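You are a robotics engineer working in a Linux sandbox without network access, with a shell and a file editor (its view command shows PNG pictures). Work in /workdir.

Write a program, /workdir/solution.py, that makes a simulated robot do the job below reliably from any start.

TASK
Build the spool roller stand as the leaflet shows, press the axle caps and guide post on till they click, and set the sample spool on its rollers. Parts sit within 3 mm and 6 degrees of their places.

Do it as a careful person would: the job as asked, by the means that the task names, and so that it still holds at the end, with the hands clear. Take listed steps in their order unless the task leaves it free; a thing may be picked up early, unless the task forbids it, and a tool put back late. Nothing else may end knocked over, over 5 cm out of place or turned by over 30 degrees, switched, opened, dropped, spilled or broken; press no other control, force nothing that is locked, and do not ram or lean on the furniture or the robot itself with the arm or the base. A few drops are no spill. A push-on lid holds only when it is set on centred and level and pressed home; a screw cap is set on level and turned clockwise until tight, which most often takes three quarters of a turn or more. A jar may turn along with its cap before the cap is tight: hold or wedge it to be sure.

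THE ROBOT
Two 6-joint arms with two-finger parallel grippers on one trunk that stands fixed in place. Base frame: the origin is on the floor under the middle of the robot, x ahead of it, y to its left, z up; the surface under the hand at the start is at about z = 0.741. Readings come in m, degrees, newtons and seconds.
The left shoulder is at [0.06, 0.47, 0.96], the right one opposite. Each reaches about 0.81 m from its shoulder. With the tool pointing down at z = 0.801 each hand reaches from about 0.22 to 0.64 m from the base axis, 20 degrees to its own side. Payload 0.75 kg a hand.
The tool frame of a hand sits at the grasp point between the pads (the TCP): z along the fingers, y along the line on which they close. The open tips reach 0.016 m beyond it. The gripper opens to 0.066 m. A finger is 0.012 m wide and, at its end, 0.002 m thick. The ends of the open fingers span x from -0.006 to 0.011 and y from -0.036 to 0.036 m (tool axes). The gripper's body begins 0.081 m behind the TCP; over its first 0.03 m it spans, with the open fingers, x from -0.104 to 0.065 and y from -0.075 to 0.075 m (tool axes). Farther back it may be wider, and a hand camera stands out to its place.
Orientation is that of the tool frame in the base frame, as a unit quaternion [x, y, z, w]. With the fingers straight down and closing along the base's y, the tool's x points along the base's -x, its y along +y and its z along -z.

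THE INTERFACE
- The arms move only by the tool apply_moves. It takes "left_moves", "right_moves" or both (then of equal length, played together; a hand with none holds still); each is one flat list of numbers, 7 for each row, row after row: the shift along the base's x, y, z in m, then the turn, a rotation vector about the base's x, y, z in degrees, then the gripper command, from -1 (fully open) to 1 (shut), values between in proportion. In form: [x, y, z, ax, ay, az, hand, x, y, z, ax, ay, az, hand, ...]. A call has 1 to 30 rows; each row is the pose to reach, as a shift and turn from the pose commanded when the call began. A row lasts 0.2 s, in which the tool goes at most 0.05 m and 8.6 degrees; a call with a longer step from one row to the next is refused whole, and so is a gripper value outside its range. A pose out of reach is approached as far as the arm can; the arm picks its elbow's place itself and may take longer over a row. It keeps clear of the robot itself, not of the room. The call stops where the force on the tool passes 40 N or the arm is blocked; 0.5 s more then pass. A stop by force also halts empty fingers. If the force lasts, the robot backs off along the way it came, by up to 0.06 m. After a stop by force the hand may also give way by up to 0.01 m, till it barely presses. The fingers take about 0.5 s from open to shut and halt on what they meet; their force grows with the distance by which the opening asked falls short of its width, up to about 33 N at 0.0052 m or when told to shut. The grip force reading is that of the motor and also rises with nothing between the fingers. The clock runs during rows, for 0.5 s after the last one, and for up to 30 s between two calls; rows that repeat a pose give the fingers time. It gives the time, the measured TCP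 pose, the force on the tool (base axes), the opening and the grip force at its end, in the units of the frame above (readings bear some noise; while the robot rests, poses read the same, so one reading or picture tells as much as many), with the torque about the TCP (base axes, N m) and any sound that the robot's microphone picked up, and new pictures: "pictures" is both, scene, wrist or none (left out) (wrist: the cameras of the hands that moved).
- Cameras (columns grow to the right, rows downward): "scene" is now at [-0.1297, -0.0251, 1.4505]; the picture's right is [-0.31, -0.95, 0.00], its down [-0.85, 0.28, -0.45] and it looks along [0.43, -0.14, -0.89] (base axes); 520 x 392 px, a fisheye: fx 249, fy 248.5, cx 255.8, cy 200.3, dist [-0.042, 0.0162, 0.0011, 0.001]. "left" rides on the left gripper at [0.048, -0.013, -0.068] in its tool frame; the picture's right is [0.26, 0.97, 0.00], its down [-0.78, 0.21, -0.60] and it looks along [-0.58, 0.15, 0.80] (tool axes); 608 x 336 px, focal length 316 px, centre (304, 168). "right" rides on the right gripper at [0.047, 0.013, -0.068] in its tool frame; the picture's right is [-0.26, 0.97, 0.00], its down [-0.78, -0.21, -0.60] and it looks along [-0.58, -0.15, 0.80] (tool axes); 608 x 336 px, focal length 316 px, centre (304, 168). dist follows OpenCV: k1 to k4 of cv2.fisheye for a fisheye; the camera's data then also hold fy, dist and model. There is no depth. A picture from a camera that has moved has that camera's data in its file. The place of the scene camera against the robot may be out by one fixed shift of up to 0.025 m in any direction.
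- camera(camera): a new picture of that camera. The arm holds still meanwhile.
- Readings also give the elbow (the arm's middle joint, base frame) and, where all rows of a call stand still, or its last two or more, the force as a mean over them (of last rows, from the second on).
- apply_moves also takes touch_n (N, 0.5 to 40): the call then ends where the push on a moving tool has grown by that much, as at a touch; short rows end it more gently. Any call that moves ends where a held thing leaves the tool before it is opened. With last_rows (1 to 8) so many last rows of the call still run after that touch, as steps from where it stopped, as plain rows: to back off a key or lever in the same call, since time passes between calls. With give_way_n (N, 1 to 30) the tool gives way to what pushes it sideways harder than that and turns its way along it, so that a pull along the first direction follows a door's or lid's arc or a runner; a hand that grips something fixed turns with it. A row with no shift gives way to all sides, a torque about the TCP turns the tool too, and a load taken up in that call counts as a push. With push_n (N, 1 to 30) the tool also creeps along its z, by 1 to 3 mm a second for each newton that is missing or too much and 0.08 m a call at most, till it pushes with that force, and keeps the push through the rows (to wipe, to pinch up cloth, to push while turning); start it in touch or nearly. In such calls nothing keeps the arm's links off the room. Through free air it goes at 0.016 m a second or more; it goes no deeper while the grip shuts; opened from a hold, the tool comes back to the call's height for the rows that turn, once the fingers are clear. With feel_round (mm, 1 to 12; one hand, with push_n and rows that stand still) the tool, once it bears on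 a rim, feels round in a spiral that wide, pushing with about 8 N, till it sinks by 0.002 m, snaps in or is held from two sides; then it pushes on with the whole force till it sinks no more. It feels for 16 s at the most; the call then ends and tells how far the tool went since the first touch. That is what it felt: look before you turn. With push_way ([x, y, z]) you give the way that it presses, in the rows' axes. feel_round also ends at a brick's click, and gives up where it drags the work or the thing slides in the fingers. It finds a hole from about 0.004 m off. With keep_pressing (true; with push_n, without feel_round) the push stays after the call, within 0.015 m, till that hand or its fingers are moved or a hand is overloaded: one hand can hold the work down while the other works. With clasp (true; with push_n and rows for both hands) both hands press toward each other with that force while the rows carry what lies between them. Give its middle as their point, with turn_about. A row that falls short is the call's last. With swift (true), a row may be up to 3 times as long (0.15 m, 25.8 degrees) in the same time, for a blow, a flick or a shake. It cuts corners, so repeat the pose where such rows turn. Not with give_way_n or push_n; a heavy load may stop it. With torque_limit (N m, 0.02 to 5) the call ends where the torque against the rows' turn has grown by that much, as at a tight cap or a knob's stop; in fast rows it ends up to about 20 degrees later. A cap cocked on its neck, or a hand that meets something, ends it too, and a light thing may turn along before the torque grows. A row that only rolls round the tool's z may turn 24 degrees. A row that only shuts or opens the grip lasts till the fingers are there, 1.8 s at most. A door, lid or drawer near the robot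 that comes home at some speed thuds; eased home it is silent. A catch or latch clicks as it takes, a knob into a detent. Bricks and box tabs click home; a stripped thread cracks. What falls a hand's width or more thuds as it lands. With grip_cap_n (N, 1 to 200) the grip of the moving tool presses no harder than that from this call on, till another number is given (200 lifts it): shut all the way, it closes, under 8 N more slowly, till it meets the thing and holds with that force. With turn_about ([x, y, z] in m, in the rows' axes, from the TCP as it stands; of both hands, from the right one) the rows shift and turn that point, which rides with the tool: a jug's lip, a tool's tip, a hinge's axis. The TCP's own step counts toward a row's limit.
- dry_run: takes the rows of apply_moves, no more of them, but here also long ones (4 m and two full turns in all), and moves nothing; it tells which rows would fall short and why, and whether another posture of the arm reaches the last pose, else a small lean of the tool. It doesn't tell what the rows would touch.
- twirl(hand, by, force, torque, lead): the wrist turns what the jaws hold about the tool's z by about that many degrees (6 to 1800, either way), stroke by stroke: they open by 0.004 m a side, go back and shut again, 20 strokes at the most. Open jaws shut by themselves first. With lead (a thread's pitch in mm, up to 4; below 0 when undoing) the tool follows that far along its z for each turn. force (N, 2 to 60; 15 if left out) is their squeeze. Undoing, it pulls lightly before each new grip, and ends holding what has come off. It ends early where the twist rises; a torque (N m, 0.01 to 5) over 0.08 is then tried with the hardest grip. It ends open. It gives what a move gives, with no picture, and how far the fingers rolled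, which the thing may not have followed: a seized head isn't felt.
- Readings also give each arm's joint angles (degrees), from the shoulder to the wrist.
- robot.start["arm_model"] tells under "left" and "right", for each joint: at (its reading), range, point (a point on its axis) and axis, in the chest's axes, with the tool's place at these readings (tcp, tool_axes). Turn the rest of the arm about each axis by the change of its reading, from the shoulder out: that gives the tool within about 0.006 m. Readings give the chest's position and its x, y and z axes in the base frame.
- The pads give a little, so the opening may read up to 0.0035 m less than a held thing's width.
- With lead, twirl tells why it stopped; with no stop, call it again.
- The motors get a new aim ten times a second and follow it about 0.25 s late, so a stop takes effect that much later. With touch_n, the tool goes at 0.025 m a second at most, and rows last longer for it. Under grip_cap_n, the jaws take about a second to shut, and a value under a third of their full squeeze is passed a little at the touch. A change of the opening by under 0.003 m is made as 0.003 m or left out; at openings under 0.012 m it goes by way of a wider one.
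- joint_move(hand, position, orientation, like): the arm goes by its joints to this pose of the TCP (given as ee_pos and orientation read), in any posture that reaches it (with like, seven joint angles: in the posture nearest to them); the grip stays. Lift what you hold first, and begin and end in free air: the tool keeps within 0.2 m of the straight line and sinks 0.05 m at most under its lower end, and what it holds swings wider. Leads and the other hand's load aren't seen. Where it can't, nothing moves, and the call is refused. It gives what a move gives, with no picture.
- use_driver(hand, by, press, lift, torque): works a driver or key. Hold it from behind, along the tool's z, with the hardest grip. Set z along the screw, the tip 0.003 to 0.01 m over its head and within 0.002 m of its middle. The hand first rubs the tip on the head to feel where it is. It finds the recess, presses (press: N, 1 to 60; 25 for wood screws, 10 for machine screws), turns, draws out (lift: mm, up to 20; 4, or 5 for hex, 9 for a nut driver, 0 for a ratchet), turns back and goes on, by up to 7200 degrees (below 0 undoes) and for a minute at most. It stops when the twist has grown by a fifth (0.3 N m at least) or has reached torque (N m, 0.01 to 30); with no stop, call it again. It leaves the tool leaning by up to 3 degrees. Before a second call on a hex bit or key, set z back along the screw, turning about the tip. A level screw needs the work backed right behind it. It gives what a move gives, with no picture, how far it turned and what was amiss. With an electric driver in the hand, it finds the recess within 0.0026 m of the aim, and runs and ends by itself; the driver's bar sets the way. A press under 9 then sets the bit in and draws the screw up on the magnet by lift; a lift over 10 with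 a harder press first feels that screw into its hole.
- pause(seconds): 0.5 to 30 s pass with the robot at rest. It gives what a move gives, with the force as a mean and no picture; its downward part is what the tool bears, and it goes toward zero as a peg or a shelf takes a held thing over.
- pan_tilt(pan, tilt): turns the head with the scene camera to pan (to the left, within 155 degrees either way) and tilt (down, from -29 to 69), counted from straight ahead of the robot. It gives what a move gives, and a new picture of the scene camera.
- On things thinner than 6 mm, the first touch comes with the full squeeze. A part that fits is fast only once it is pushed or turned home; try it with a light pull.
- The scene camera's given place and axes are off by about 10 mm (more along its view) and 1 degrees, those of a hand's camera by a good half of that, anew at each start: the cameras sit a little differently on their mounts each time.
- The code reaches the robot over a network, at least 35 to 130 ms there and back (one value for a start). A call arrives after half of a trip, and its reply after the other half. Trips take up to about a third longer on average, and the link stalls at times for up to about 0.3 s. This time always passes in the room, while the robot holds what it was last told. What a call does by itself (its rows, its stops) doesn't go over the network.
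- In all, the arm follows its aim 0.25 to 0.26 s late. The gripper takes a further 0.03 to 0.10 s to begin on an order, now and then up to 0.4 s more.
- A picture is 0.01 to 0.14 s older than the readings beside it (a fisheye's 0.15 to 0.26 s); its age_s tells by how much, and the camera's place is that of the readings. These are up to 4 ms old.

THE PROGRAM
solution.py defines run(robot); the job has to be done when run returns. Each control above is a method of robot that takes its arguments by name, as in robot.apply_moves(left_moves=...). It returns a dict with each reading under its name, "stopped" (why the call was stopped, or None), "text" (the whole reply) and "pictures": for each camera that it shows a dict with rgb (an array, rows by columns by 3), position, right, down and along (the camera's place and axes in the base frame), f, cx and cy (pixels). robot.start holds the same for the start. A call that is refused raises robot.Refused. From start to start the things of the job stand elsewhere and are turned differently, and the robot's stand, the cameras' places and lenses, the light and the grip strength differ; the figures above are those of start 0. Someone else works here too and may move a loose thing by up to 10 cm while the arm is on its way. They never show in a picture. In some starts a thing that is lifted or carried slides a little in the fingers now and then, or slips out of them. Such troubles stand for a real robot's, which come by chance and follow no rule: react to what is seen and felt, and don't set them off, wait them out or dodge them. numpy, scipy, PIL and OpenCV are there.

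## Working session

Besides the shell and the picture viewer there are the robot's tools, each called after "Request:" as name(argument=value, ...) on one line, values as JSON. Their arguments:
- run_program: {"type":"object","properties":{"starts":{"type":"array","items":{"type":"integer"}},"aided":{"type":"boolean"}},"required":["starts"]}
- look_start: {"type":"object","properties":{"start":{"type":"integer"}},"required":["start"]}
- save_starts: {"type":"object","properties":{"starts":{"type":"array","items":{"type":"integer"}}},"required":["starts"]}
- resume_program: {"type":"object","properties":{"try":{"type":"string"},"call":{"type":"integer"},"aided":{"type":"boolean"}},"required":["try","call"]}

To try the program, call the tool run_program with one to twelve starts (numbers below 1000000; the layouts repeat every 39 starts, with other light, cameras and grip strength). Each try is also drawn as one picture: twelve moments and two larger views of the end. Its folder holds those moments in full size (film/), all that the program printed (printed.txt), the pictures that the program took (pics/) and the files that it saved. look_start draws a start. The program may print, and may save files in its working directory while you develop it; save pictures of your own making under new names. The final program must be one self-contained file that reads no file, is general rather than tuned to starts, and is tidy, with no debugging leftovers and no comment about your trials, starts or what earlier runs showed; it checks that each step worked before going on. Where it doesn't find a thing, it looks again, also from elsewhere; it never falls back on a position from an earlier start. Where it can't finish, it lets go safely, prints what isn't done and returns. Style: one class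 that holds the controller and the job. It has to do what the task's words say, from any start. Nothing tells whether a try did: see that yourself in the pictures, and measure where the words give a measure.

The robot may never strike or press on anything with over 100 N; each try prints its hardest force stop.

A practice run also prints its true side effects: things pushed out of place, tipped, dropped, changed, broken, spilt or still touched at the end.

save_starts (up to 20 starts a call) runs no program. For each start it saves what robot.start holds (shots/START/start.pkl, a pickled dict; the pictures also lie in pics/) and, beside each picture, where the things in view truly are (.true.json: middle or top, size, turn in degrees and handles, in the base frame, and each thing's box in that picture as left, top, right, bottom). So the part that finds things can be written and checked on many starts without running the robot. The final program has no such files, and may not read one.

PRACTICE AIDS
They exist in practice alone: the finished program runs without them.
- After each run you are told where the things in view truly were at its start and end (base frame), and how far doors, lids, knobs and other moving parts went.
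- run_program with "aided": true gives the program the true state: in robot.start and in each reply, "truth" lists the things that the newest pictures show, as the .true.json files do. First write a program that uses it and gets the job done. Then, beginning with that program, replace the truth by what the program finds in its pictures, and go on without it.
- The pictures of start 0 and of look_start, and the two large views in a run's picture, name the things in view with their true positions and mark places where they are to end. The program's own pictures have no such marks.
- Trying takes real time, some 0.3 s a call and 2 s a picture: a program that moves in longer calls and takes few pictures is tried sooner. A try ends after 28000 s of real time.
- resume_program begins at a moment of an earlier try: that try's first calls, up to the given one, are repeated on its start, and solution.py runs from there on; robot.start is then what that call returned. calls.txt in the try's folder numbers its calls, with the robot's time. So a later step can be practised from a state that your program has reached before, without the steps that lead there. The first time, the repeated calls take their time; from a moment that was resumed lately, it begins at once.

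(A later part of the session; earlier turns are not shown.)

```bash
cd /workdir && cat src/74_handle.py
```

```text
    # ------------------------------------------------------------ handling

    def recheck(self, thing, view, prior=IN_PLACE):
        """Corrects a thing's pose from a fresh view. Returns the fit, or None if the thing is not about there."""
        for reaches in (8, 5, 3, 2), (24, 16, 12, 8, 5, 3, 2):
            found = self.match(thing, [view], thing.pose, prior, reaches)
            if found.support > (0.38 if 'steel' in thing.kind.shape.colours else 0.5) and found.shown > 15:
                self.shift(thing, found.pose)
                return found
        return None

    def tie_to_base(self, view):
        """Corrects the place of a view's camera by the base that it shows; tells whether it does."""
        known = self.base.pose
        found = self.recheck(self.base, view)
        view.camera = known @ inv(self.base.pose) @ view.camera
        self.shift(self.base, known)
        return bool(found)

    def pick_station(self, thing, *gone):
        return make_station(thing.kind, thing.pose @ thing.kind.alike, LIFT, self.table,
                            self.bodies(thing, *gone) + self.fence)

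    def table_station(self, thing, T):
        return make_station(thing.kind, T @ thing.kind.alike, LIFT, self.table, self.bodies(thing) + self.fence)

    def seat_station(self, step, stage, base, out, extra=()):
        """A step's seat on a base at this pose, once so many steps are done."""
        built = [(done.kind.shape, base @ done.seat) for done in [WHOLE] + STEPS[:stage] if done is not step]
        return make_station(step.kind, base @ step.seat @ step.kind.freedom, base[:3, :3] @ step.way * out, self.table,
                            [*extra, *self.bodies(self.base, *self.parts[:stage + 1]), *self.fence], built)

    def backing(self, number, base):
        """What the second hand holds in a step, and how: the base against an axle, an axle against its cap."""
        step = STEPS[number]
        if step.kind is AXLE:
            thing, station = self.base, self.seat_station(WHOLE, number + 1, base, 0)
            station.costs += [[norm(apply(grip.tool, FINGERTIPS) - apply(step.seat, step.nose)) / 0.04 + grip.tool[0, 2] * -2]
                              for grip in BASE.grips]
        else:
            thing, station = self.parts[number - 2], self.seat_station(STEPS[number - 2], number, base, 0)
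            station.costs += [[2 * (1 + grip.tool[0, 2]) + (grip.tool[0, 0] > 0)] for grip in AXLE.grips]
        station.costs[int((base[1, 0] > 0) == (step.kind is CAP))] = np.inf
        plan = choose_grip(station)
        return plan and Record(thing=thing, side=plan.side, grip=plan.grip, seat=inv(base) @ plan.poses[0])

    def step_station(self, number, base):
        """The seat of a step, with the second hand in the way where one is needed."""
        step = STEPS[number]
        backing = self.backing(number, base) if step.kind in (AXLE, CAP) else None
        extra = hand_bodies(base @ backing.seat @ backing.grip.tool, 40) if backing else []
        station = self.seat_station(step, number, base, step.depth + RUN_UP, extra)
        if step.kind in (AXLE, CAP):
            station.costs[HANDS.index(backing.side) if backing else slice(2)] = np.inf
        station.backing = backing
        return station

    def close_on(self, arm, thing, grip):
        """Goes in from just behind a grip and shuts the fingers."""
        tool = thing.pose @ grip.tool
        self.glide(arm, tool @ pose(-Z * 18 * MM), within=1.2 * MM)
        self.glide(arm, tool @ pose(-Z * 2 * MM), stride=9 * MM)
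        self.glide(arm, tool, within=0.7 * MM)
        self.set_fingers(arm, 0)
        if not -4 * MM < arm.width - grip.width < 2 * MM:
            self.release(arm, grip)
            raise RuntimeError(f'the fingers missed the {thing.kind.name}')

    def pick(self, thing, target):
        """Lifts a thing with a grip that also serves the target station; returns the plan."""
        for _ in range(4):
            plan = choose_grip(self.pick_station(thing), target)
            if not plan:
                break
            arm = self.arms[plan.side]
            self.shift(thing, plan.poses[0])
            self.park(self.other(arm))
            self.set_fingers(arm, plan.grip.opening)
            self.travel(arm, thing.pose @ plan.grip.tool @ BACK_OFF)
            view = self.look(arm)
            for member in filter(None, (thing.on, thing)):
                if not self.recheck(member, view):
                    self.refind(member)
                    break
            else:
                if norm(gap(plan.poses[0], thing.pose)[:3]) < 8 * MM:
                    self.close_on(arm, thing, plan.grip)
                    arm.load, thing.on = thing, None
                    self.glide(arm, pose(Z * 4 * MM) @ arm.pose, free=False)
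                    self.glide(arm, pose(LIFT - Z * 4 * MM) @ arm.pose, free=False)
                    return plan
        raise RuntimeError(f'the {thing.kind.name} cannot be gripped')

    def gauge(self, thing, views, prior):
        """Corrects a thing's pose by one view after the other; tells whether any of them shows it."""
        seen = False
        for view in views:
            found = self.recheck(thing, view, prior)
            if found:
                seen, prior = True, inv(inv(prior + found.information) + inv(BETWEEN_HANDS))
        return seen

    def inspect(self, arm, grip, views):
        """Measures how the load really lies in the fingers."""
        thing = arm.load
        if arm.width < grip.width - 4 * MM:
            raise RuntimeError(f'the {thing.kind.name} slipped out of the fingers')
        if not self.gauge(thing, views, certainty((1.5, 0.5, 1.5, 2, 5, 1.5), thing.pose, arm.pose @ pose(FINGERTIPS))):
            raise RuntimeError(f'the {thing.kind.name} lies askew in the fingers')

    def holding_at(self, arm, T):
        """The tool pose that brings the load to a pose."""
        return T @ inv(arm.load.pose) @ arm.pose

    def release(self, arm, grip):
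        self.ease_off(arm)
        arm.load = None
        self.set_fingers(arm, grip.opening)
        self.glide(arm, arm.pose @ BACK_OFF, stride=16 * MM)

    def move_to_spot(self, thing, T):
        """Sets a thing down elsewhere on the table."""
        plan = self.pick(thing, self.table_station(thing, T))
        arm, goal = self.arms[plan.side], plan.poses[1]
        self.travel(arm, self.holding_at(arm, pose(LIFT) @ goal))
        self.inspect(arm, plan.grip, [self.look(arm)])
        self.glide(arm, self.holding_at(arm, pose(Z * 4 * MM) @ goal), within=1.5 * MM)
        self.glide(arm, self.holding_at(arm, pose(-Z * MM) @ goal), free=False)
        self.release(arm, plan.grip)
        self.shift(thing, goal)
        if not self.recheck(thing, self.view_of(goal[:3, 3], 0.13 + thing.kind.shape.radius), ON_TABLE):
            self.refind(thing)

    def line_up(self, arm, grip, step, seat):
        """Hovers the load before its seat and measures both with the cameras of both hands."""
        self.travel(arm, self.holding_at(arm, self.base.pose @ pose(step.way * (step.depth + RUN_UP)) @ seat))
        tool = self.holding_at(arm, self.base.pose @ seat)
        second = self.view_of(apply(arm.load.pose, step.nose) - self.base.pose[:3, :3] @ step.way * RUN_UP,
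                              0.16 + step.kind.shape.radius, tool[:3, 1],
                              hand_bodies(tool, OPEN) + hand_bodies(tool @ BACK_OFF, OPEN))
        own = self.look(arm)
        if not self.gauge(self.base, [second, own], IN_PLACE):
            raise RuntimeError('the base does not show where it should be')
        self.inspect(arm, grip, [own] + [second] * self.tie_to_base(second))

    def back_up(self, arm, backing):
        """Takes hold of what a part is pushed against. The base is also pressed onto the table."""
        self.set_fingers(arm, backing.grip.opening)
        self.travel(arm, self.base.pose @ backing.seat @ backing.grip.tool @ BACK_OFF)
        known = self.base.pose
        self.recheck(self.base, self.look(arm))
        backing.thing.pose = self.base.pose @ backing.seat
        self.close_on(arm, backing.thing, backing.grip)
        if backing.thing is self.base:
            arm.push = -Z * 14
            self.drive(arm, arm.q, free=False)
        self.shift(self.base, known)
        self.recheck(self.base, self.look(self.other(arm)), SLID)

    def press(self, arm, step, seat, backer):
        """Feeds the load in by small steps, pushing as much as it takes; tells whether it got home.

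        The soft arms would swerve if they were just sent beyond what stops them. So what a step falls
        short by is turned into a push straight along the way, which a backing hand returns.
        """
        goal, way, force, self.heard = self.base.pose @ seat, self.base.pose[:3, :3] @ step.way, 0, ''
        stay = backer and backer.q
        hold = apply(backer.pose, FINGERTIPS) if backer else None
        soft = sum(softness(hand.side, hand.q, way) for hand in (arm, backer) if hand)
        out = (arm.load.pose - goal)[:3, 3] @ way
        while force < step.force:
            aim = out - min(3 * MM, 3 * soft)
            T = pose(way * aim) @ goal
            arm.push = -way * force
            if backer:
                backer.push = way * force
                self.drive(backer, stay, free=False)
            self.drive(arm, self.joints_for(arm, self.holding_at(arm, T), apply(T, step.nose)), free=False)
            yielded = apply(backer.pose, FINGERTIPS) - hold if backer else 0
            out = ((arm.load.pose - goal)[:3, 3] - yielded) @ way
            B = self.base.pose[:3, :3].T
            print('dbg', round(force, 1), 'out', round(out / MM, 1), 'nose', (B @ (apply(arm.load.pose, step.nose) - apply(T, step.nose)) / MM).round(1),
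                  'turn', (B @ gap(T, arm.load.pose)[3:] / DEG).round(1), 'F', (B @ self.reply[arm.side + '_contact_force']).round(0), *([(B @ yielded / MM).round(1)] if backer else []))
            if 'click' in self.heard or (step.kind is AXLE and out < MM) or out < -8 * MM:
                break
            force = max(0, force + (out - aim) / soft + (force > 2 and out - aim > 1.5 * MM))
        home = 'click' in self.heard or (step.kind is AXLE and out < 4 * MM)
        self.ease_off(arm, backer)
        return home

    def ease_off(self, *arms):
        """Takes the push off the hands where they are."""
        holds = [(arm, arm.q, arm.push) for arm in arms if arm and arm.push.any()]
        for share, (arm, q, push) in product((0.8, 0.6, 0.4, 0.2, 0), holds):
            arm.push = push * share
            self.drive(arm, q, free=False)

    def insert(self, arm, grip, step, seat, backing):
        """Brings the load into its seat; where it snags, draws it out, measures anew and tries again."""
        def advance(out, **how):
            T = self.base.pose @ pose(step.way * out) @ seat
            self.glide(arm, self.holding_at(arm, T), focus=apply(T, step.nose), **how)
            return (inv(self.base.pose) @ arm.load.pose - seat)[:3, 3] @ step.way < out + 6 * MM

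        helper = self.other(arm)
        for _ in range(3):
            self.line_up(arm, grip, step, seat)
            if backing:
                self.back_up(helper, backing)
            advance(step.depth + RUN_UP - 2 * MM, within=1.2 * MM)
            advance(step.depth + 2 * MM, stride=3 * MM, within=0.7 * MM)
            if step.force:
                home = self.press(arm, step, seat, helper if step.kind is CAP else None)
            else:
                home = all(advance(out, free=False) for out in np.linspace(step.depth, -MM, 4)[1:])
            self.look(arm), self.look(helper)
            if not home:
                advance(step.depth + RUN_UP, stride=4 * MM, free=False)
            if backing:
                self.release(helper, backing.grip)
            if home:
                return
        raise RuntimeError(f'the {step.kind.name} does not go in')

    def mount(self, number):
        """Does one step of the leaflet and checks it."""
        step, thing, base = STEPS[number], self.parts[number], self.base.pose
        station = self.step_station(number, base)
        plan = self.pick(thing, station)
        arm, seat = self.arms[plan.side], inv(base) @ plan.poses[1]
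        self.insert(arm, plan.grip, step, seat, station.backing)
        self.release(arm, plan.grip)
        thing.pose = self.base.pose @ seat
        if station.backing:
            view = self.view_of(thing.pose[:3, 3], 0.2, self.base.pose[:3, 1] + Z)
        else:
            view = self.look(self.other(arm))
        self.recheck(self.base, view)
        thing.pose, thing.on = self.base.pose @ seat, self.base
        self.recheck(thing, view, certainty((2, 2, 2, 3, 3, 3)))
        print('seat', gap(seat, inv(self.base.pose) @ thing.pose) / U6)
        thing.pose = self.base.pose @ seat
```

```bash
cd /workdir && cat tools/x6b.py; echo -------; cat tools/x8b.py; echo ------; cat tools/x10b.py; echo ------; cat tools/hook.py; echo -----; cat tools/xr.py; echo -----; cat tools/resume.py; echo ----; cat tools/st.py; echo ----; cat tools/ed.py
```

```text
AXLE.grips = pinches((49, 0, 0), X, 14, range(-30, 30, 10), -4.4, spare=7)
def press(self, arm, goal, way, limit, helper, y):
    stay, hold, down = helper.q, apply(helper.pose, FINGERTIPS), helper.push
    force, stride, trim, k = 0, MM, np.zeros(3), 0
    def error(): return apply(arm.pose, FINGERTIPS) - apply(goal, FINGERTIPS) - (apply(helper.pose, FINGERTIPS) - hold) * [1, 1, 0]
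    while force < limit and error() @ way > 0:
        soft, before = softness(arm.side, arm.q, way), error()
        arm.push = -way * force; helper.push = down + way * max(force * .5, force - 6); self.drive(helper, stay, False)
        T = goal.copy(); T[:3, 3] += apply(arm.pose, FINGERTIPS) - apply(goal, FINGERTIPS) - before + way * (before @ way - stride) + trim
        self.drive(arm, inverse(arm.side, T), False)
        e = error(); gain = (before - e) @ way; trim = np.clip(trim - .3 * (e - way * (e @ way)), -2 * MM, 2 * MM); h = self.base.pose[:3, :3].T @ e / MM
        k += 1
        if k % 3 == 0: self.look(helper); print(f'F{force:.0f}/{self.reply[arm.side + "_contact_force"] @ way:.0f} o{h[0]:.1f} {h[1]:.1f},{h[2]:.1f} w{arm.width/MM:.1f}', rel(self, y))
        force = max(0, force + (stride - gain + 1.5 * MM * (gain < 2.5 * MM)) / soft + (gain < MM) * .3); stride = np.clip(gain, .5 * MM, 4 * MM)
    self.ease_off(arm, helper)
def insert(self, arm, grip, step, seat, backing):
    helper = self.other(arm); y = step.seat[1, 3] / MM
    self.line_up(arm, grip, step, seat); self.back_up(helper, backing); B = self.base.pose; way = B[:3, 0]
    helper.push = -Z * 18
    for out in 96, 91, 88: self.glide(arm, self.holding_at(arm, B @ at(out) @ seat), free=out > 89, within=.7 * MM if out == 91 else 1, focus=apply(B @ at(out) @ seat, step.nose))
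    print(arm.side, (seat @ grip.tool)[:3, 2], backing.grip.tool[:3, 1:3].T.ravel(), [(round(way @ jacobian(h.side, h.q, apply(h.pose, FINGERTIPS))[:3, 0], 2)) for h in (arm, helper)])
    press(self, arm, self.holding_at(arm, B @ at(-6) @ seat), way, 34, helper, y)
    raise RuntimeError('end')
Builder.insert = insert
STEPS[6].seat = at(7, 60, 23.8); STEPS[6].depth = .090
-------
def vice(y, s, w, lean, span):
    E1, E2 = np.array([14 + span, y + s * 3.5, 23.5]), np.array([14, y + s * 9.5, 14.5]); c = unit(E1 - E2)
    T = frame((E1 + E2) / 2 * MM, apply(pose(turn=c * -s * lean * DEG), unit(c * c[2] - Z)), w * c)
    return T @ pose(-FINGERTIPS + 5 * MM * X * np.sign(T[1, 0] * s))
def command(self, arm, q, way):
    return command0(self, arm, q, way) + jacobian(arm.side, q, 0)[3:].T @ getattr(arm, 'moment', 0 * X) / STIFFNESS
command0, Builder.command = Builder.command, command
def mount(self, n):
    arm, helper = self.arms['right'], self.arms['left']; self.read(self.reply); arm.opening, helper.opening = 0, 0; y = 60
    self.anchor(helper); self.anchor(arm); self.parts[6].pose = self.base.pose @ at(18, 60, 24); self.parts[6].on = self.base
    self.glide(arm, pose(self.base.pose[:3, 0] * .006) @ arm.pose, free=False)
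    self.release(arm, Record(opening=0)); helper.push = -Z * 16; self.drive(helper, helper.q, False); stay = helper.q; w = -1
    V = lambda span: self.base.pose @ vice(y, -1, w, 45, span)
    self.set_fingers(arm, 66); self.travel(arm, V(60) @ BACK_OFF)
    self.recheck(self.base, self.look(arm)); B = self.base.pose; R = B[:3, :3]; way = B[:3, 0]; T = V(60); print(rel(self, y))
    self.glide(arm, T @ pose(-Z * .018), within=MM); self.glide(arm, T, stride=5 * MM, within=.7 * MM)
    trim = np.zeros(3); print((twist(inv(T) @ arm.pose) / U6).round(1))
    def load(P):
        S = self.reply['right_grip_force']; span = np.sqrt((arm.width / MM + 1) ** 2 - 117); T = V(span - 1)
        e = apply(arm.pose, FINGERTIPS) - apply(T, FINGERTIPS); trim[:] = np.clip(trim - .5 * (e - way * (e @ way)), -.003, .003); T = pose(way * (e @ way - .7 * MM) + trim) @ T; mid = apply(T, FINGERTIPS)
        loads = (apply(B, np.array([14 + span, y - 3.5, 23.5]) * MM), -way * (S + P / 2)), (apply(B, np.array([14, y - 13, 11.5]) * MM), way * (S - P / 2) - Z * P * .3)
        arm.push = sum(f for p, f in loads); arm.moment = sum(np.cross(p - mid, f) for p, f in loads)
        helper.push = -Z * 16 + way * P * .75; self.drive(helper, stay, False); self.drive(arm, inverse('right', T), False)
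        self.look(arm); print(f'P{P} span {span:.1f} g{S:.0f}', (twist(inv(V(span)) @ arm.pose) / U6).round(1)[[0, 2, 3, 5]], rel(self, y)); return span
    self.set_fingers(arm, 57); load(0); load(5); self.set_fingers(arm, 53.5); load(10)
    for k in range(10):
        self.set_fingers(arm, round(min(arm.opening - 3.1, arm.width / MM - 7), 1))
        if load(15) < 44.5: break
    self.set_fingers(arm, round(arm.width / MM - 2.5, 1)); load(8); load(0); arm.moment = 0 * X; self.drive(arm, arm.q, False)
    self.release(arm, Record(opening=50)); self.look(arm); print('released', rel(self, y))
    self.set_fingers(arm, 8); g = min(pinches((0, y, 35), Y, 8, [20]), key=lambda g: strain('right', B @ g.tool))
    self.release(helper, Record(opening=42)); self.park(helper); self.travel(arm, B @ g.tool @ BACK_OFF); self.glide(arm, pose(Z * .005) @ B @ g.tool, within=MM); self.glide(arm, B @ g.tool, free=False)
    for d in 6, 12, 20, 10, 0: arm.push = -Z * d; self.drive(arm, inverse('right', B @ g.tool), False); self.look(arm); print('down', d, rel(self, y))
    self.release(arm, Record(opening=8)); self.look(arm); print('released', rel(self, y))
    raise RuntimeError('end')
Builder.mount = mount
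------
AXLE.grips = pinches((49, 0, 0), X, 14, range(-30, 30, 6), -4.4, spare=7)
def aimed(side, T, f):
    q = inverse(side, T); return forward(side, q + jacobian(side, q, apply(T, FINGERTIPS))[:3].T @ f / STIFFNESS - sag(side, q))
def pair(self, y):
    B = self.base.pose; way = B[:3, 0]; best = (0,); obs = self.bodies(self.base, *self.parts[:7]) + self.fence
    for h in pinches((-36, y, 13), Y, 32, (-24, -36, -42, -48, -54)) + pinches((-36, y, 12), X, 14, (-48, -36, 36, 48)):
        H = B @ h.tool
        if strain('left', H) > 4 or not is_clear('left', H, 40, obs, self.table): continue
        for p in pinches((50, y, 24), X, 14, range(-48, 49, 6), -4.4, spare=7):
            Ps = [B @ at(0, y, 24, X * r) @ at(0, -y, -24) @ p.tool for r in (-8, 8)]
            if any(strain('right', P) > 3 or not is_clear('right', P, 14, obs, self.table) for P in Ps): continue
            for F in [0] + list(range(max(10, best[0] + 1), 42)):
                C = aimed('left', H, way * max(0, F - 12) - Z * 28 * (F > 0))
                if any(collide(s, T, o, U, -4 * MM * (F > 0)) for P in Ps for s, T in hand_bodies(aimed('right', P, -way * F), 14) for o, U in hand_bodies(C, round(h.width / MM))): break
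                if F: best = F, h, p
    print(best[0], best[1].tool[:3, :3].T.round(2).tolist(), best[2].tool[:3, :3].T.round(2).tolist()); return best
def mount(self, n):
    arm, helper = self.arms['right'], self.arms['left']; self.read(self.reply); arm.opening, helper.opening = 0, 0; y = 60
    self.anchor(helper); self.anchor(arm); ax = self.parts[6]; ax.pose = self.base.pose @ at(18, 60, 24); ax.on = self.base
    self.glide(arm, pose(self.base.pose[:3, 0] * .006) @ arm.pose, free=False)
    self.release(arm, Record(opening=0)); self.release(helper, Record(opening=42)); limit, h, p = pair(self, y)
    self.park(arm); self.back_up(helper, Record(grip=h, seat=at(), thing=self.base)); stay = helper.q
    self.set_fingers(arm, 22); self.travel(arm, self.base.pose @ at(17) @ p.tool @ BACK_OFF); self.recheck(self.base, self.look(arm)); B = self.base.pose; way = B[:3, 0]
    self.close_on(arm, Record(pose=B @ at(17), kind=AXLE), p); G = at(-50, -y, -24) @ p.tool; trim = np.zeros(3)
    def where(): return (inv(B) @ arm.pose @ inv(G))[:3, 3] / MM - [49, y, 24]
    def go(F, r):
        if abs(norm(arm.push) - F) > .1: helper.push = -Z * 28 + way * max(0, F - 12); self.drive(helper, stay, False)
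        arm.push = -way * F; self.drive(arm, inverse('right', B @ at(max(1, where()[0]) + 49, y + trim[1], 23.8 + trim[2], Y * -1.5) @ at(turn=X * r) @ G), False)
        trim[:] = np.clip(trim - .25 * (where() + [0, 0, .2]), -2.5, 2.5); return where()
    for F in 3, 6, 9, 12, 15, 17: go(F, 0)
    self.look(helper); print('still', where().round(1), rel(self, y))
    for F in np.minimum([19, 21, 23, 25, 25, 25, 25, 25], limit + 1):
        e = np.array([go(F, 8 * s) for s in (.5, 1, .5, 0, -.5, -1, -.5, 0)])
        self.look(helper); print(F, where().round(1), e[:, 1:].std(0).round(1), trim[1:].round(1), rel(self, y))
        if where()[0] < 1 or where()[2] > 4: break
    raise RuntimeError('end')
Builder.mount = mount
------


# ======== DEV HOOK
import pickle, time, traceback, sys
np.set_printoptions(precision=2, suppress=True, linewidth=200)
U6 = np.repeat([MM, DEG], 3)
TN = {'roller stand base': BASE, 'bearing rack': BEARING_RACK, 'axle rack': AXLE_RACK, 'filament guide post': POST, 'black axle cap': CAP,
      'blue bearing': BEARING, 'flanged roller': ROLLER, 'steel axle': AXLE, 'small sample spool': SPOOL}
EV = []; CALLS = []; FITS = []; DRV = []; LAST = Record(truth=None, t=0)
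def ev(*a): EV.append(f'{len(CALLS):4d} {LAST.t:6.1f} ' + ' '.join(str(x) for x in a))
class Tap:
    def __init__(s, r): s.r = r; s.start = LAST.start; s.Refused = r.Refused
    def __getattr__(s, n):
        def f(**k):
            try: r = getattr(s.r, n)(**k)
            except s.Refused as e: CALLS.append((n, None, str(e))); ev('REFUSED', e); raise
            CALLS.append((n, None, r)); LAST.t = r.get('time', LAST.t)
            if n == 'camera': tr = r.get('truth'); LAST.truth = tr['things'] if isinstance(tr, dict) else tr
            for l in r['text'].split('\n'):
                if any(w in l.lower() for w in ('sound', 'click', 'thud', 'reach', 'stop', 'heard', 'clear')): ev('TEXT', l[:200])
            return r
        return f
def terr(kind, T):
    c = [t for t in LAST.truth or [] if TN.get(t['name']) is kind]
    if not c: return ''
    t = min(c, key=lambda t: norm(np.array(t['centre']) - T[:3, 3])); p = np.array(t['centre'])
    if kind in (BASE, BEARING_RACK, AXLE_RACK): p[2] = t['foot_top_z'][0]
    return f"err{((T[:3,3]-p)*1000).round(1)} yaw {np.arctan2(T[1,0],T[0,0])/DEG:.0f}/{t['yaw']} tilt {t['tilt']}"
STATES = {}
KINDS = {k.name: k for k in TN.values()}
def snap(b):
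    import io
    class P(pickle.Pickler):
        def persistent_id(s, o): return 'L' if o is LEAFLET else o.name if isinstance(o, Record) and hasattr(o, 'grips') else None
    f = io.BytesIO(); P(f).dump({k: v for k, v in vars(b).items() if k not in ('robot', 'reply', 'heard')}); return f.getvalue()
def unsnap(b, data):
    import io
    class P(pickle.Unpickler):
        def persistent_load(s, n): return LEAFLET if n == 'L' else KINDS[n]
    fresh = b.arms; vars(b).update(P(io.BytesIO(data)).load())
    for h in HANDS: vars(b.arms[h]).update({k: v for k, v in vars(fresh[h]).items() if k not in vars(b.arms[h])})
def instrument():
    m0, d0, l0 = Builder.match, Builder.drive, Builder.look
    def look(s, arm):
        v = l0(s, arm); v.call = len(CALLS) - 1; v.side = arm.side; v.tool = arm.pose; v.width = arm.width; return v
    def match(s, thing, views, guess, *a, **k):
        f = m0(s, thing, views, guess, *a, **k); who = sys._getframe(1).f_code.co_name
        FITS.append(dict(n=thing.number, views=[(v.call, v.side, v.camera, v.tool, v.width) for v in views], guess=guess, pose=f.pose, a=a, k=k, table=s.table, hands={h: (x.pose, x.width) for h, x in s.arms.items()},
                         things=[(t.kind.name, t.pose, t.on.number if t.on else None, t.lost) for t in s.things]))
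        ev('fit' if who != 'sightings' else 'sfit', len(FITS) - 1, who, thing.kind.name, f'{f.support:.2f}/{f.shown:.0f}', 'd', (gap(guess, f.pose) / U6).round(1), terr(thing.kind, f.pose)); return f
    def drive(s, a, q, free=True):
        q0 = a.q; d0(s, a, q, free); h = a.side
        DRV.append((len(CALLS), h, free, q0, q, a.q, np.c_[a.bias, a.drag], a.push.copy(), a.aim + a.offset, sys._getframe(2).f_code.co_name, s.reply[h + '_contact_force'], a.width))
    Builder.match, Builder.drive, Builder.look = match, drive, look
    def wrap(n):
        f0 = getattr(Builder, n)
        def f(s, *a, **k):
            if n == 'mount': STATES.setdefault(a[0], (len(CALLS), snap(s)))
            ev('>', n, *[x.kind.name if hasattr(x, 'kind') else x.side if hasattr(x, 'side') else x for x in a if isinstance(x, (Record, int, float)) and not hasattr(x, 'tool')]); r = f0(s, *a, **k)
            if n == 'close_on': ev('width', round(a[0].width*1000,1), 'grasp err', (twist(inv(a[1].pose @ a[2].tool) @ a[0].pose) / U6).round(1))
            if n == 'calibrate_arms': ev('cal', s.table, *[x.offset / DEG for x in s.arms.values()], terr(BASE, s.base.pose))
            return r
        setattr(Builder, n, f)
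    for n in WRAP:
        if hasattr(Builder, n): wrap(n)
WRAP = 'find refind calibrate_arms pick close_on release mount move_to_spot press line_up verify recover stage_base'.split()
def dump():
    open('ev.txt', 'w').write('\n'.join(EV) + '\n')
    pickle.dump(dict(calls=CALLS, fits=FITS, drv=DRV, states=STATES, start=LAST.start), open('log.pkl', 'wb'))
_print = print
def print(*a):
    ev('PRINT', *a)
    if str(a[0]) not in ('short', 'seat', 'dbg'): _print(*a)
_run = run
def run(robot):
    instrument(); LAST.start = robot.start; t0 = time.time()
    if 'RESUME' in globals():
        Builder.prepare = lambda b: unsnap(b, RESUME)
        LAST.start = dict(robot.pause(seconds=0.5), pictures={h: robot.camera(camera=h)['pictures'][h] for h in HANDS})
    try: _run(Tap(robot))
    except Exception as e: print('EXC', repr(e), [f'{x.name}:{x.lineno}' for x in traceback.extract_tb(e.__traceback__) if x.name != 'f'][2:])
    finally: print(len(CALLS), 'calls', sum(c[0] == 'camera' for c in CALLS), 'pics', LAST.t, 's; real', round(time.time() - t0)); dump()
-----

def rel(b, y):
    T = LAST.truth; B = [t for t in T if t['name'] == 'roller stand base']
    if not B: return 'no base'
    B = B[0]; F = inv(pose([*B['centre'][:2], B['foot_top_z'][0]], Z * B['yaw'] * DEG)); s = f"B{B['centre'][0]*1000:.0f},{B['centre'][1]*1000:.0f}"
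    for t in T:
        p = apply(F, t['centre']) / MM - [0, y, 24]
        if TN.get(t['name']) in (BEARING, AXLE, ROLLER, CAP) and abs(p[1]) < 15 and abs(p[0]) < 130 and (TN[t['name']] in (AXLE, CAP) or p[2] > 1.5 or abs(t['tilt'] - 90) > 1):
            s += f" |{p[0]:.0f} {p[1]:.0f} {p[2]:.0f} t{t['tilt']-90}"
    return s
-----
# resume.py RUN step [extra.py]: builds a solution.py that carries on from that step
import sys,glob,pickle,os
d=sorted(glob.glob(f'/workdir/runs/{sys.argv[1]}*'))[-1]; n,data=pickle.load(open(d+'/log.pkl','rb'))['states'][int(sys.argv[2])]
open('/tmp/res.py','w').write(f'\n\nRESUME = {data!r}\n'+(open(sys.argv[3]).read() if len(sys.argv)>3 else '')); os.system('/workdir/build.sh /tmp/res.py'); print(os.path.basename(d),'call',n)
----
# exec after solution.py: state(RUN, step) gives a Builder without a robot
import glob, pickle
def state(run, step):
    d = sorted(glob.glob(f'/workdir/runs/{run}*'))[-1]; L = pickle.load(open(d + '/log.pkl', 'rb'))
    b = Builder(Record(start=L['start'])); unsnap(b, L['states'][step][1]); return b
----
import glob,re
def _find(a):
    F=[f for f in sorted(glob.glob('/workdir/src/*.py')) if a in open(f).read()]
    assert len(F)==1 and open(F[0]).read().count(a)==1,(F,a[:70]); return F[0],open(F[0]).read()
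def sub(a,b):
    f,s=_find(a); open(f,'w').write(s.replace(a,b))
def fn(name,b):
    """replace a whole function or method (b may be empty or hold several)"""
    f,s=_find(f'def {name}('); m=re.search(rf'^( *)def {name}\(.*\n(?:(?:\1 .*)?\n)*',s,re.M); old=m.group(0); tail=old[len(old.rstrip('\n')):]
    open(f,'w').write(s.replace(old,b.strip('\n')+tail if b else ''))
def fsub(f,a,b):
    s=open(f).read(); assert a in s,a[:70]; open(f,'w').write(s.replace(a,b))
```

```bash
cd /workdir && cat tools/fake.py; ls tools; ls | head -50; cat tools/ev.py
```

```text
# kinematic stand-in for logic tests: fake.py start...
import os; os.environ['OPENBLAS_NUM_THREADS']=os.environ['OMP_NUM_THREADS']='1'
import glob,sys
_main=__name__; __name__='x'; exec(open('/workdir/tools/feas.py').read()); cv2.setNumThreads(1)
exec(compile(open('/workdir/tools/hook.py').read(),'/workdir/tools/hook.py','exec'))
RGB=np.array([dict(nothing=(200,200,200),yellow=(200,160,20),orange=(220,80,20),purple=(100,40,150),green=(90,160,20),blue=(30,80,170),black=(30,30,30),grey=(120,120,125),steel=(160,160,165),unseen=(30,30,30))[c] for c in PALETTE],np.uint8)
class Fake:
    class Refused(Exception): pass
    def __init__(s,n):
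        s.th,s.z=layout(n); st=pickle.load(open(f'/workdir/shots/{n}/start.pkl','rb')); s.t=0; s.held={}; s.w={h:.066 for h in HANDS}; s.text=''
        s.q={h:read_joints(h,st) for h in HANDS}; s.cmd={h:forward(h,s.q[h]) for h in HANDS}; s.start=st
        s.M={h:inv(forward(h,s.q[h]))@campose(st['pictures'][h]) for h in HANDS}; s.base=[t for t in s.th if t.kind is BASE][0]
    def reply(s):
        r=dict(time=s.t,stopped=None,text=s.text); s.text=''
        for h in HANDS:
            T=forward(h,s.q[h]); r.update({h+'_joint angles':np.insert(s.q[h]*JOINT_SIGNS[h]/DEG,2,0).tolist(),h+'_ee_pos':T[:3,3],h+'_orientation':Rotation.from_matrix(T[:3,:3]).as_quat(),h+'_grip_width':s.w[h],h+'_contact_force':[0,0,0]})
        return r
    def joint_move(s,hand,position,orientation,like): s.cmd[hand]=pose(position,Rotation.from_quat(orientation).as_rotvec()); return s.reply()
    def pause(s,seconds): return s.reply()
    def apply_moves(s,**k):
        f=sys._getframe()
        while not isinstance(f.f_locals.get('self'),Builder): f=f.f_back
        b=f.f_locals['self']
        for h in HANDS:
            if h+'_moves' not in k: continue
            R=np.reshape(k[h+'_moves'],(-1,7)); P=[s.cmd[h]]+[moved(s.cmd[h],r[:6]*[1,1,1,DEG,DEG,DEG]) for r in R]; G=np.array([gap(a,c) for a,c in zip(P,P[1:])])
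            if len(R)>30 or norm(G[:,:3],axis=1).max()>.05 or norm(G[:,3:],axis=1).max()>8.6*DEG: raise s.Refused('long')
            s.cmd[h]=P[-1]; s.t+=len(R)*.2+.5; a=inverse(h,P[-1]); q=s.q[h]
            if h in s.held and s.held[h][0].kind in (CAP,POST) and min(norm((inv(s.base.pose)@s.held[h][0].pose-x.seat)[:3,3]) for x in STEPS[8:11])<.004: s.text='a click'
            if norm(b.arms[h].push)<5:
                for _ in range(4):
                    e=a+sag(h,q)-jacobian(h,q,forward(h,q)[:3,3])[2]*(s.held[h][0].kind.weight if h in s.held else 0)/STIFFNESS; q=np.clip(s.q[h],e-friction(h,q),e+friction(h,q))
            s.q[h]=q; T=forward(h,q); w=.033*(1-R[-1,6])
            if h in s.held:
                t,L=s.held[h]; D=T@L@inv(t.pose)
                for x in s.th:
                    if x is t or x.on is t: x.pose=D@x.pose
                if w>s.w[h]:
                    del s.held[h]; s.w[h]=w; p=(inv(s.base.pose)@t.pose)[:3,3]; t.on=s.base if t is not s.base and abs(p[0])<.06 and abs(p[1])<.08 and p[2]>.018 else None
            elif w<.001:
                tip=apply(T,FINGERTIPS-Z*.001); t=min(s.th,key=lambda t:distance(t.kind.shape,apply(inv(t.pose),tip[None]))[0]+(1 if t.kind.holds else 0))
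                s.w[h]=min(t.kind.grips,key=lambda g:min(norm(gap(t.pose@S@g.tool,T)*[30,30,30,1,1,1]) for S in t.kind.alike)).width-.001; s.held[h]=t,inv(T)@t.pose; t.on=None
            else: s.w[h]=w
        return s.reply()
    def camera(s,camera):
        h=camera; C=forward(h,s.q[h])@s.M[h]; v=Record(camera=C,focal=632,centre=np.array([607.5,335.5]),hidden=np.zeros((672,1216)))
        o=HANDS[h=='left']; B=[(t.kind.shape,t.pose) for t in sorted(s.th,key=lambda t:-norm(t.pose[:3,3]-C[:3,3])-(t.kind in (BASE,BEARING_RACK,AXLE_RACK)))]
        im=render(v,B+hand_bodies(forward(o,s.q[o]),round(s.w[o]*1000))+[(finger_shape(round(s.w[h]*1000,1)),forward(h,s.q[h]))])
        N={id(k):n for n,k in TN.items()}
        return dict(text='',truth=[dict(name=N[id(t.kind)],centre=t.pose[:3,3].copy(),foot_top_z=[t.pose[2,3]],yaw=round(np.arctan2(t.pose[1,0],t.pose[0,0])/DEG),tilt=0) for t in s.th],
                    pictures={h:dict(rgb=cv2.resize(RGB[im],(608,336),interpolation=cv2.INTER_AREA),f=316,cx=304,cy=168)})
if _main=='__main__':
    n=int(sys.argv[1]); d=f'/workdir/runs/fake{n}_'; os.makedirs(d,exist_ok=True); os.chdir(d); F=Fake(n); run(F)
    _print(n,'worst seat miss mm',[round(min(norm((inv(F.base.pose)@t.pose)[:3,3]-st.seat[:3,3]) for t in F.th if t.kind is st.kind)*1000) for st in STEPS])
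an1.py
an2.py
an3.py
an4.py
an5.py
an6.py
crop.py
dev.py
drv.py
e1.py
e2.py
e3.py
e4.py
ed.py
ev.py
exlib.py
fake.py
feas.py
feas2.py
fit_finger.py
fit_parts.py
fitbase.py
fits.py
hook.py
lay.py
lay2.py
mini.py
mkviews.py
mock.py
models_dev.py
mont.py
noise.py
noise2.py
pics.py
refit.py
replay.py
rerun.py
resume.py
sagfit.py
st.py
t_detect.py
tr.py
vis0.py
x1.py
x10.py
x10b.py
x11.py
x2.py
x3.py
x4.py
x5.py
x6.py
x6b.py
x7.py
x7b.py
x8.py
x8b.py
x9.py
x9b.py
xr.py
build.sh
pics
runs
shots
solution.py
src
start0
tools
v
import sys,glob,re
d=sorted(glob.glob(f'/workdir/runs/{sys.argv[1]}*'))[-1]; lo,hi=(int(sys.argv[2]),int(sys.argv[3])) if len(sys.argv)>3 else (0,10**6); pat=sys.argv[4] if len(sys.argv)>4 else '^(?!sfit)'
for l in open(d+'/ev.txt'):
    p=l.split(None,2)
    if len(p)<3 or not p[0].isdigit() or not lo<=int(p[0])<=hi or not re.search(pat,p[2]): continue
    s=re.sub(r'\s+',' ',p[2]).replace('PRINT ','').replace('recheck ','').replace('[ ','[').replace(' ]',']'); s=re.sub(r'-?0\.(?=[ \]])','0',s); s=re.sub(r'(\d)\.0?(?=[ \]])',r'\1',s); s=re.sub(r'(?<!\d)0\.','.',s); s=re.sub(r'^fit ','f',s); s=s.replace(' tilt 0 ',' ')
    if 'y' not in sys.argv[5:]: s=re.sub(r' yaw \S+','',s)
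    print(p[0],s[:230])
```

```bash
cd /workdir && ls runs | tail -5; ls runs/062_start12* | head; cat tools/feas.py; cat tools/pics.py; du -sh runs; df -h /workdir | tail -1
```

```text
059_start12
060_start12
061_start12
062_start12
fake12_
calls.txt
ev.txt
film
film.png
log.pkl
pics
printed.txt
solution.py
exec(open('/workdir/tools/dev.py').read())
sys.path.insert(0,'/workdir/tools'); from lay import things as truth
def layout(s):
    tr=truth(s); rng=np.random.default_rng(s); out=[]; z=[t for t in tr if t['name']=='roller stand base'][0]['foot_top_z'][0]
    for t in tr:
        k={'roller stand base':BASE,'bearing rack':BEARING_RACK,'axle rack':AXLE_RACK,'filament guide post':POST,'black axle cap':CAP}.get(t['name'])
        if k is None: continue
        T=pose([*t['centre'][:2],z],Z*(t['yaw']+180*(k is CAP))*DEG)@k.rests[0]
        out.append(Record(name=len(out),kind=k,pose=T,on=None)); p=out[-1]
        for kk,L in k.holds: out.append(Record(name=len(out),kind=kk,pose=T@L,on=p))
    br,ar=[[t for t in out if t.kind is k][0] for k in (BEARING_RACK,AXLE_RACK)]
    u=ar.pose[:3,3]-br.pose[:3,3]
    while sum(t.kind is CAP for t in out)<2:
        p=apply(br.pose,[rng.uniform(-.13,.13),rng.uniform(-.22,-.15),0]); T=pose(p,Z*(np.arctan2(u[1],u[0])+rng.uniform(-.6,.6)))@CAP.rests[0]
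        if not any(collide(CAP.shape,T,t.kind.shape,t.pose,.03) for t in out): out.append(Record(name=len(out),kind=CAP,pose=T,on=None))
    return out,z
if __name__=='__main__':
  for s in range(39):
    th,z=layout(s); t0=time.time(); o=f'{s:2d}'; left=list(th)
    for k in (BASE,BEARING,ROLLER,AXLE,CAP,POST,SPOOL):
        o+=' |'
        for t in [t for t in th if t.kind is k]:
            left.remove(t); p=choose_grip(HANDS,k,[make_station(t.pose,k.alike,LIFT[:3,3],[(x.kind.shape,x.pose) for x in left])],z)
            o+=' ----' if p is None else f' {p.side[0]}{p.cost:.1f}'
    print(o,f'{time.time()-t0:.1f}s')
# usage: pics.py RUN cols scale idx... (picture order index; a-b ranges)
exec(open('/workdir/tools/dev.py').read())
d=sorted(glob.glob(f'/workdir/runs/{sys.argv[1]}*'))[-1]; L=pickle.load(open(d+'/log.pkl','rb'))
P=[(i,c[2]) for i,c in enumerate(L['calls']) if c[0]=='camera']; ims=[]
for a in sys.argv[4:]:
    lo,hi=(a.split('-')*2)[:2]
    for i,r in P:
        if int(lo)<=i<=int(hi):
            (n,p),=r['pictures'].items(); im=p['rgb'][...,::-1]; im=cv2.resize(im if n=='scene' else im[::-1,::-1],None,fx=float(sys.argv[3]),fy=float(sys.argv[3]),interpolation=cv2.INTER_AREA)
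            cv2.putText(im,f'{i}{n[0]}',(3,14),0,.5,(0,0,255),1); ims.append(im)
mont(ims,int(sys.argv[2]))
1.4G	runs
/dev/vda        252G  3.7G   78G   5% /
```

View /workdir/runs/062_start12/film.png

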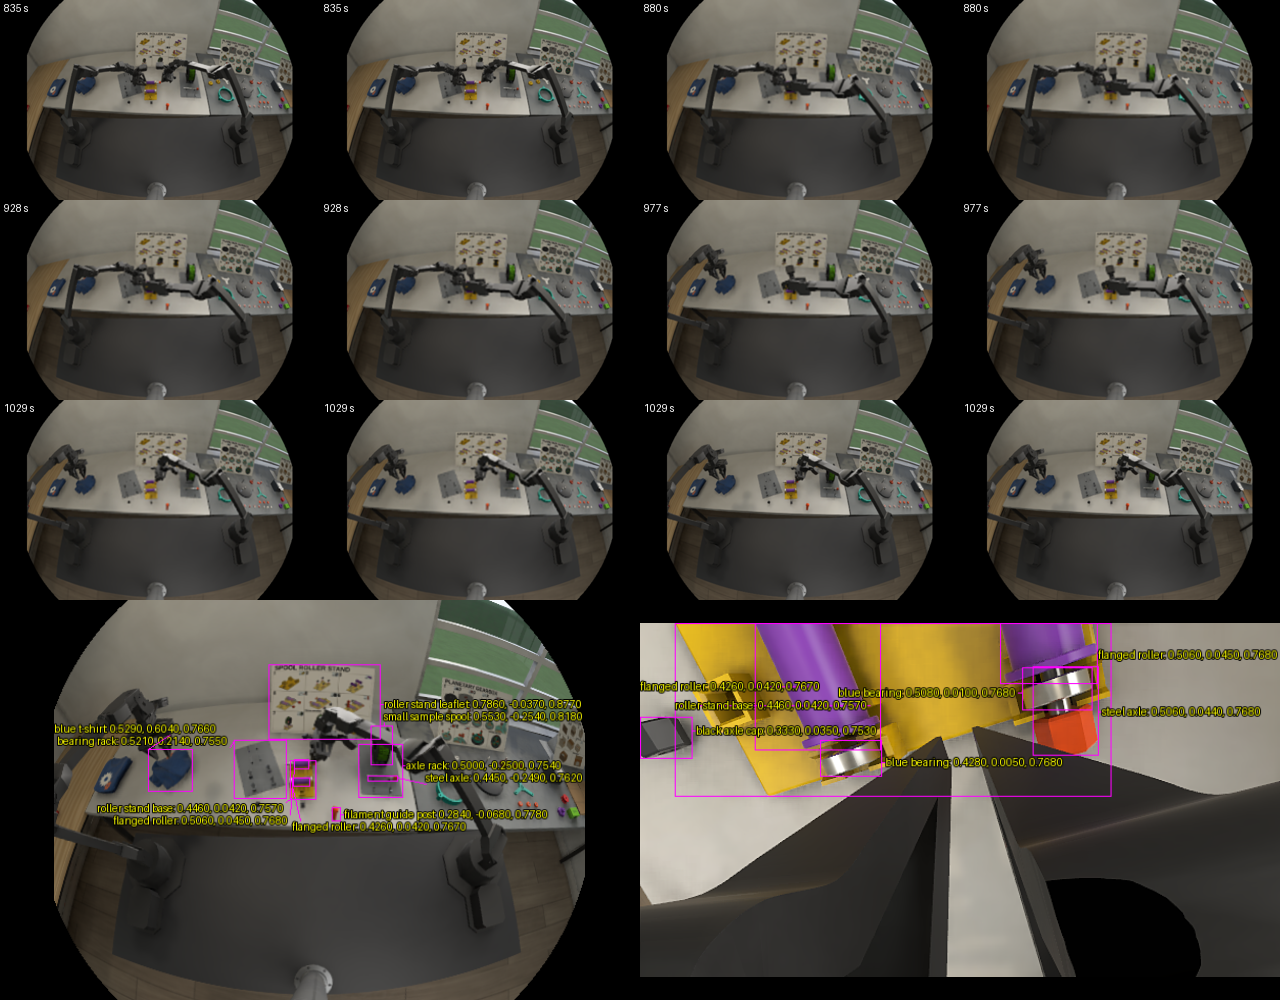

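```bash
cd /workdir && tail -2 runs/062_start12/calls.txt | cut -c1-150; cat > tools/x12b.py <<'EOF'
def feed(self, arm, goal, way, limit, helper, y):
    stay, hold, down = helper.q, apply(helper.pose, FINGERTIPS), helper.push
    force, stride, trim, k = 0, MM, np.zeros(3), 0; self.heard = ''
    def error(): return apply(arm.pose, FINGERTIPS) - apply(goal, FINGERTIPS) - (apply(helper.pose, FINGERTIPS) - hold) * [1, 1, 0]
    while force < limit and error() @ way > 0 and 'click' not in self.heard and k < 40:
        soft, before = softness(arm.side, arm.q, way), error()
        arm.push = -way * force; helper.push = down + way * max(force * .5, force - 6); self.drive(helper, stay, False)
        T = goal.copy(); T[:3, 3] += apply(arm.pose, FINGERTIPS) - apply(goal, FINGERTIPS) - before + way * (before @ way - stride) + trim
        self.drive(arm, inverse(arm.side, T), False)
        e = error(); gain = (before - e) @ way; trim = np.clip(trim - .3 * (e - way * (e @ way)), -2 * MM, 2 * MM); h = self.base.pose[:3, :3].T @ e / MM
        k += 1
        if k % 2 == 0 or 'click' in self.heard: self.look(helper); print(f'F{force:.0f} o{h[0]:.1f} {h[1]:.1f},{h[2]:.1f} w{arm.width/MM:.1f}', rel(self, y), 'click' in self.heard)
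        force = max(0, force + (stride - gain + 1.5 * MM * (gain < 2.5 * MM)) / soft + (gain < MM) * .5); stride = np.clip(gain, .5 * MM, 4 * MM)
    self.ease_off(arm, helper)
def mount(self, n):
    arm, helper = self.arms['left'], self.arms['right']; self.read(self.reply); arm.opening, helper.opening = 42, 8; y = 60
    self.anchor(helper); self.anchor(arm); self.parts[6].pose = self.base.pose @ at(1, 60, 24); self.parts[6].on = self.base
    self.recheck(self.base, self.view_of(self.base.pose[:3, 3], .25), ON_TABLE); B = self.base.pose
    step, thing = STEPS[8], self.parts[8]
    h = min(pinches((36, y, 13), Y, 32, (36,)), key=lambda g: strain('right', B @ g.tool))
    station = self.seat_station(step, 7, B, step.depth + RUN_UP, hand_bodies(B @ h.tool, 40)); station.costs[1] = np.inf
    plan = self.pick(thing, station); seat = inv(B) @ plan.poses[1]; print((seat @ plan.grip.tool)[:3, 1:3].T.ravel())
    self.line_up(arm, plan.grip, step, seat); self.back_up(helper, Record(grip=h, seat=at(), thing=self.base)); B = self.base.pose
    for out in 18, 14: self.glide(arm, self.holding_at(arm, B @ at(-out) @ seat), stride=3 * MM, within=.7 * MM)
    feed(self, arm, self.holding_at(arm, B @ at(8) @ seat), -B[:3, 0], 20, helper, y)
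    self.release(arm, plan.grip); self.look(arm); print('released', rel(self, y))
    raise RuntimeError('end')
Builder.mount = mount
EOF
cat tools/xr.py tools/x12b.py > tools/x12.py; python3 tools/resume.py 025_start12 6 tools/x12.py
```

```text
672 1028.6 s joint_move
673 1028.6 s camera
025_start12 call 338
```

Request:
resume_program(try="062_start12", call=673, aided=true)

```text
start 12: the program ran to its end; ended at 1154 s after 145 calls; force stops 0; side effects: rs base is still touched; picture: runs/063_start12/film.png
truly, at the start (base frame, m): roller stand base middle [0.444, -0.046, 0.757], turned -107.0 degrees; blue bearing middle [0.413, 0.212, 0.764], turned -160.0 degrees; blue bearing middle [0.438, 0.145, 0.764], turned -160.0 degrees; blue bearing middle [0.474, 0.235, 0.764], turned -160.0 degrees; blue bearing middle [0.499, 0.167, 0.764], turned -160.0 degrees; flanged roller middle [0.552, 0.225, 0.766], turned -160.0 degrees; flanged roller middle [0.618, 0.249, 0.766], turned -160.0 degrees; steel axle middle [0.392, -0.245, 0.762], turned -6.0 degrees; steel axle middle [0.445, -0.249, 0.762], turned -6.0 degrees; small sample spool middle [0.553, -0.254, 0.818], turned -4.0 degrees; filament guide post middle [0.284, -0.068, 0.778], turned -107.0 degrees; bearing rack middle [0.524, 0.215, 0.755], turned -70.0 degrees; axle rack middle [0.5, -0.25, 0.754], turned -94.0 degrees; planet gear middle [0.507, -0.426, 0.757], turned -86.0 degrees
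truly, at the end (base frame, m): roller stand base middle [0.446, 0.04, 0.757], turned -87.0 degrees; blue bearing middle [0.504, 0.079, 0.768], turned 8.0 degrees; blue bearing middle [0.508, 0.008, 0.768], turned 4.0 degrees; blue bearing middle [0.424, 0.076, 0.768], turned 3.0 degrees; blue bearing middle [0.428, 0.004, 0.768], turned 3.0 degrees; flanged roller middle [0.506, 0.043, 0.767], turned 2.0 degrees; flanged roller middle [0.426, 0.04, 0.767], turned -178.0 degrees; steel axle middle [0.506, 0.042, 0.768], turned -177.0 degrees; steel axle middle [0.445, -0.249, 0.762], turned -6.0 degrees; small sample spool middle [0.553, -0.254, 0.818], turned -4.0 degrees; black axle cap middle [0.504, 0.094, 0.768], turned -176.0 degrees; filament guide post middle [0.284, -0.068, 0.778], turned -107.0 degrees; bearing rack middle [0.521, 0.214, 0.755], turned -70.0 degrees; axle rack middle [0.5, -0.25, 0.754], turned -94.0 degrees; roller stand leaflet middle [0.786, -0.037, 0.877], turned -97.0 degrees
[-0.    0.99  0.13  0.26  0.13 -0.96]
F0 o-18.2 -0.5,0.4 w19.1 B445,42 |-37 0 0 t-6 |35 0 0 t5 |1 0 0 t0 |-61 -1 1 t1 False
F0 o-10.8 -0.3,0.1 w19.1 B445,42 |-37 0 0 t-5 |35 0 0 t5 |1 0 0 t0 |-54 -0 1 t1 False
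F1 o-9.3 0.2,-0.4 w19.1 B445,42 |-36 -0 0 t-5 |35 0 0 t5 |1 0 0 t0 |-53 1 0 t1 False
F4 o-9.1 0.2,-0.4 w19.1 B445,42 |-36 -0 0 t-5 |36 0 0 t5 |1 0 0 t0 |-52 1 0 t1 False
F6 o-9.0 0.2,0.9 w19.1 B445,42 |-36 -0 1 t-4 |36 0 0 t4 |2 -0 1 t-1 |-52 1 1 t1 False
F8 o-8.8 0.3,-0.0 w19.1 B445,42 |-36 -0 0 t-4 |36 0 0 t4 |2 -0 0 t0 |-52 1 0 t1 False
F10 o-8.0 -0.1,0.1 w19.1 B445,41 |2 -0 0 t-1 |-52 1 1 t1 False
F13 o-7.9 0.2,0.4 w19.1 B445,41 |2 -0 0 t-1 |-52 1 1 t1 False
F15 o-7.8 0.2,0.4 w19.1 B445,41 |2 1 0 t-1 |-51 1 1 t1 False
F17 o-7.9 0.1,0.4 w19.1 B445,41 |3 -0 0 t-1 |-51 1 1 t1 False
F19 o-6.6 -0.1,0.4 w19.1 B445,41 |3 -0 0 t-1 |-50 1 1 t0 False
released B446,40 |1 0 0 t0 |-51 1 0 t0
EXC RuntimeError('end') ['build:1377', 'mount:1423']
142 calls 18 pics 1154.3 s; real 197
```

```bash
cd /workdir && tail -1 runs/063_start12/calls.txt | cut -c1-150; cat > tools/x13b.py <<'EOF'
def vice(y, s, w, lean, span):
    E1, E2 = np.array([14 + span, y + s * 3.5, 23.5]), np.array([14, y + s * 9.5, 14.5]); c = unit(E1 - E2)
    T = frame((E1 + E2) / 2 * MM, apply(pose(turn=c * -s * lean * DEG), unit(c * c[2] - Z)), w * c)
    return T @ pose(-FINGERTIPS + 5 * MM * X * np.sign(T[1, 0] * s))
def mount(self, n):
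    arm, helper = self.arms['left'], self.arms['right']; self.read(self.reply); arm.opening, helper.opening = 28, 0; y = 60
    self.anchor(helper); self.anchor(arm)
    self.shift(self.base, pose([.446, .04, self.table], Z * -87 * DEG))
    for k, x in (6, 1), (8, -52): self.parts[k].pose = self.base.pose @ at(x, 60, 24); self.parts[k].on = self.base
    self.release(helper, Record(opening=42)); self.park(helper)
    V = lambda span: self.base.pose @ at(0, y, 0, Z * 180) @ vice(0, 1, 1, 45, span)
    print(strain('left', V(45)), V(45)[:3, 0])
    self.set_fingers(arm, 54); self.travel(arm, V(45) @ BACK_OFF)
    self.recheck(self.base, self.look(arm)); T = V(45); print(rel(self, y))
    self.glide(arm, T @ pose(-Z * .018), within=MM); self.glide(arm, T, stride=5 * MM, within=.7 * MM)
    for o in 43, 39.5, 36, 30, 54:
        self.heard = ''; self.set_fingers(arm, o); g = self.reply['left_grip_force']; self.look(arm); print(o, round(arm.width / MM, 1), g, rel(self, y), 'click' in self.heard)
    self.release(arm, Record(opening=54)); self.look(arm); print('released', rel(self, y))
    raise RuntimeError('end')
Builder.mount = mount
EOF
cat tools/xr.py tools/x13b.py > tools/x13.py; python3 tools/resume.py 025_start12 6 tools/x13.py
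```

```text
808 1154.4 s camera
025_start12 call 338
```

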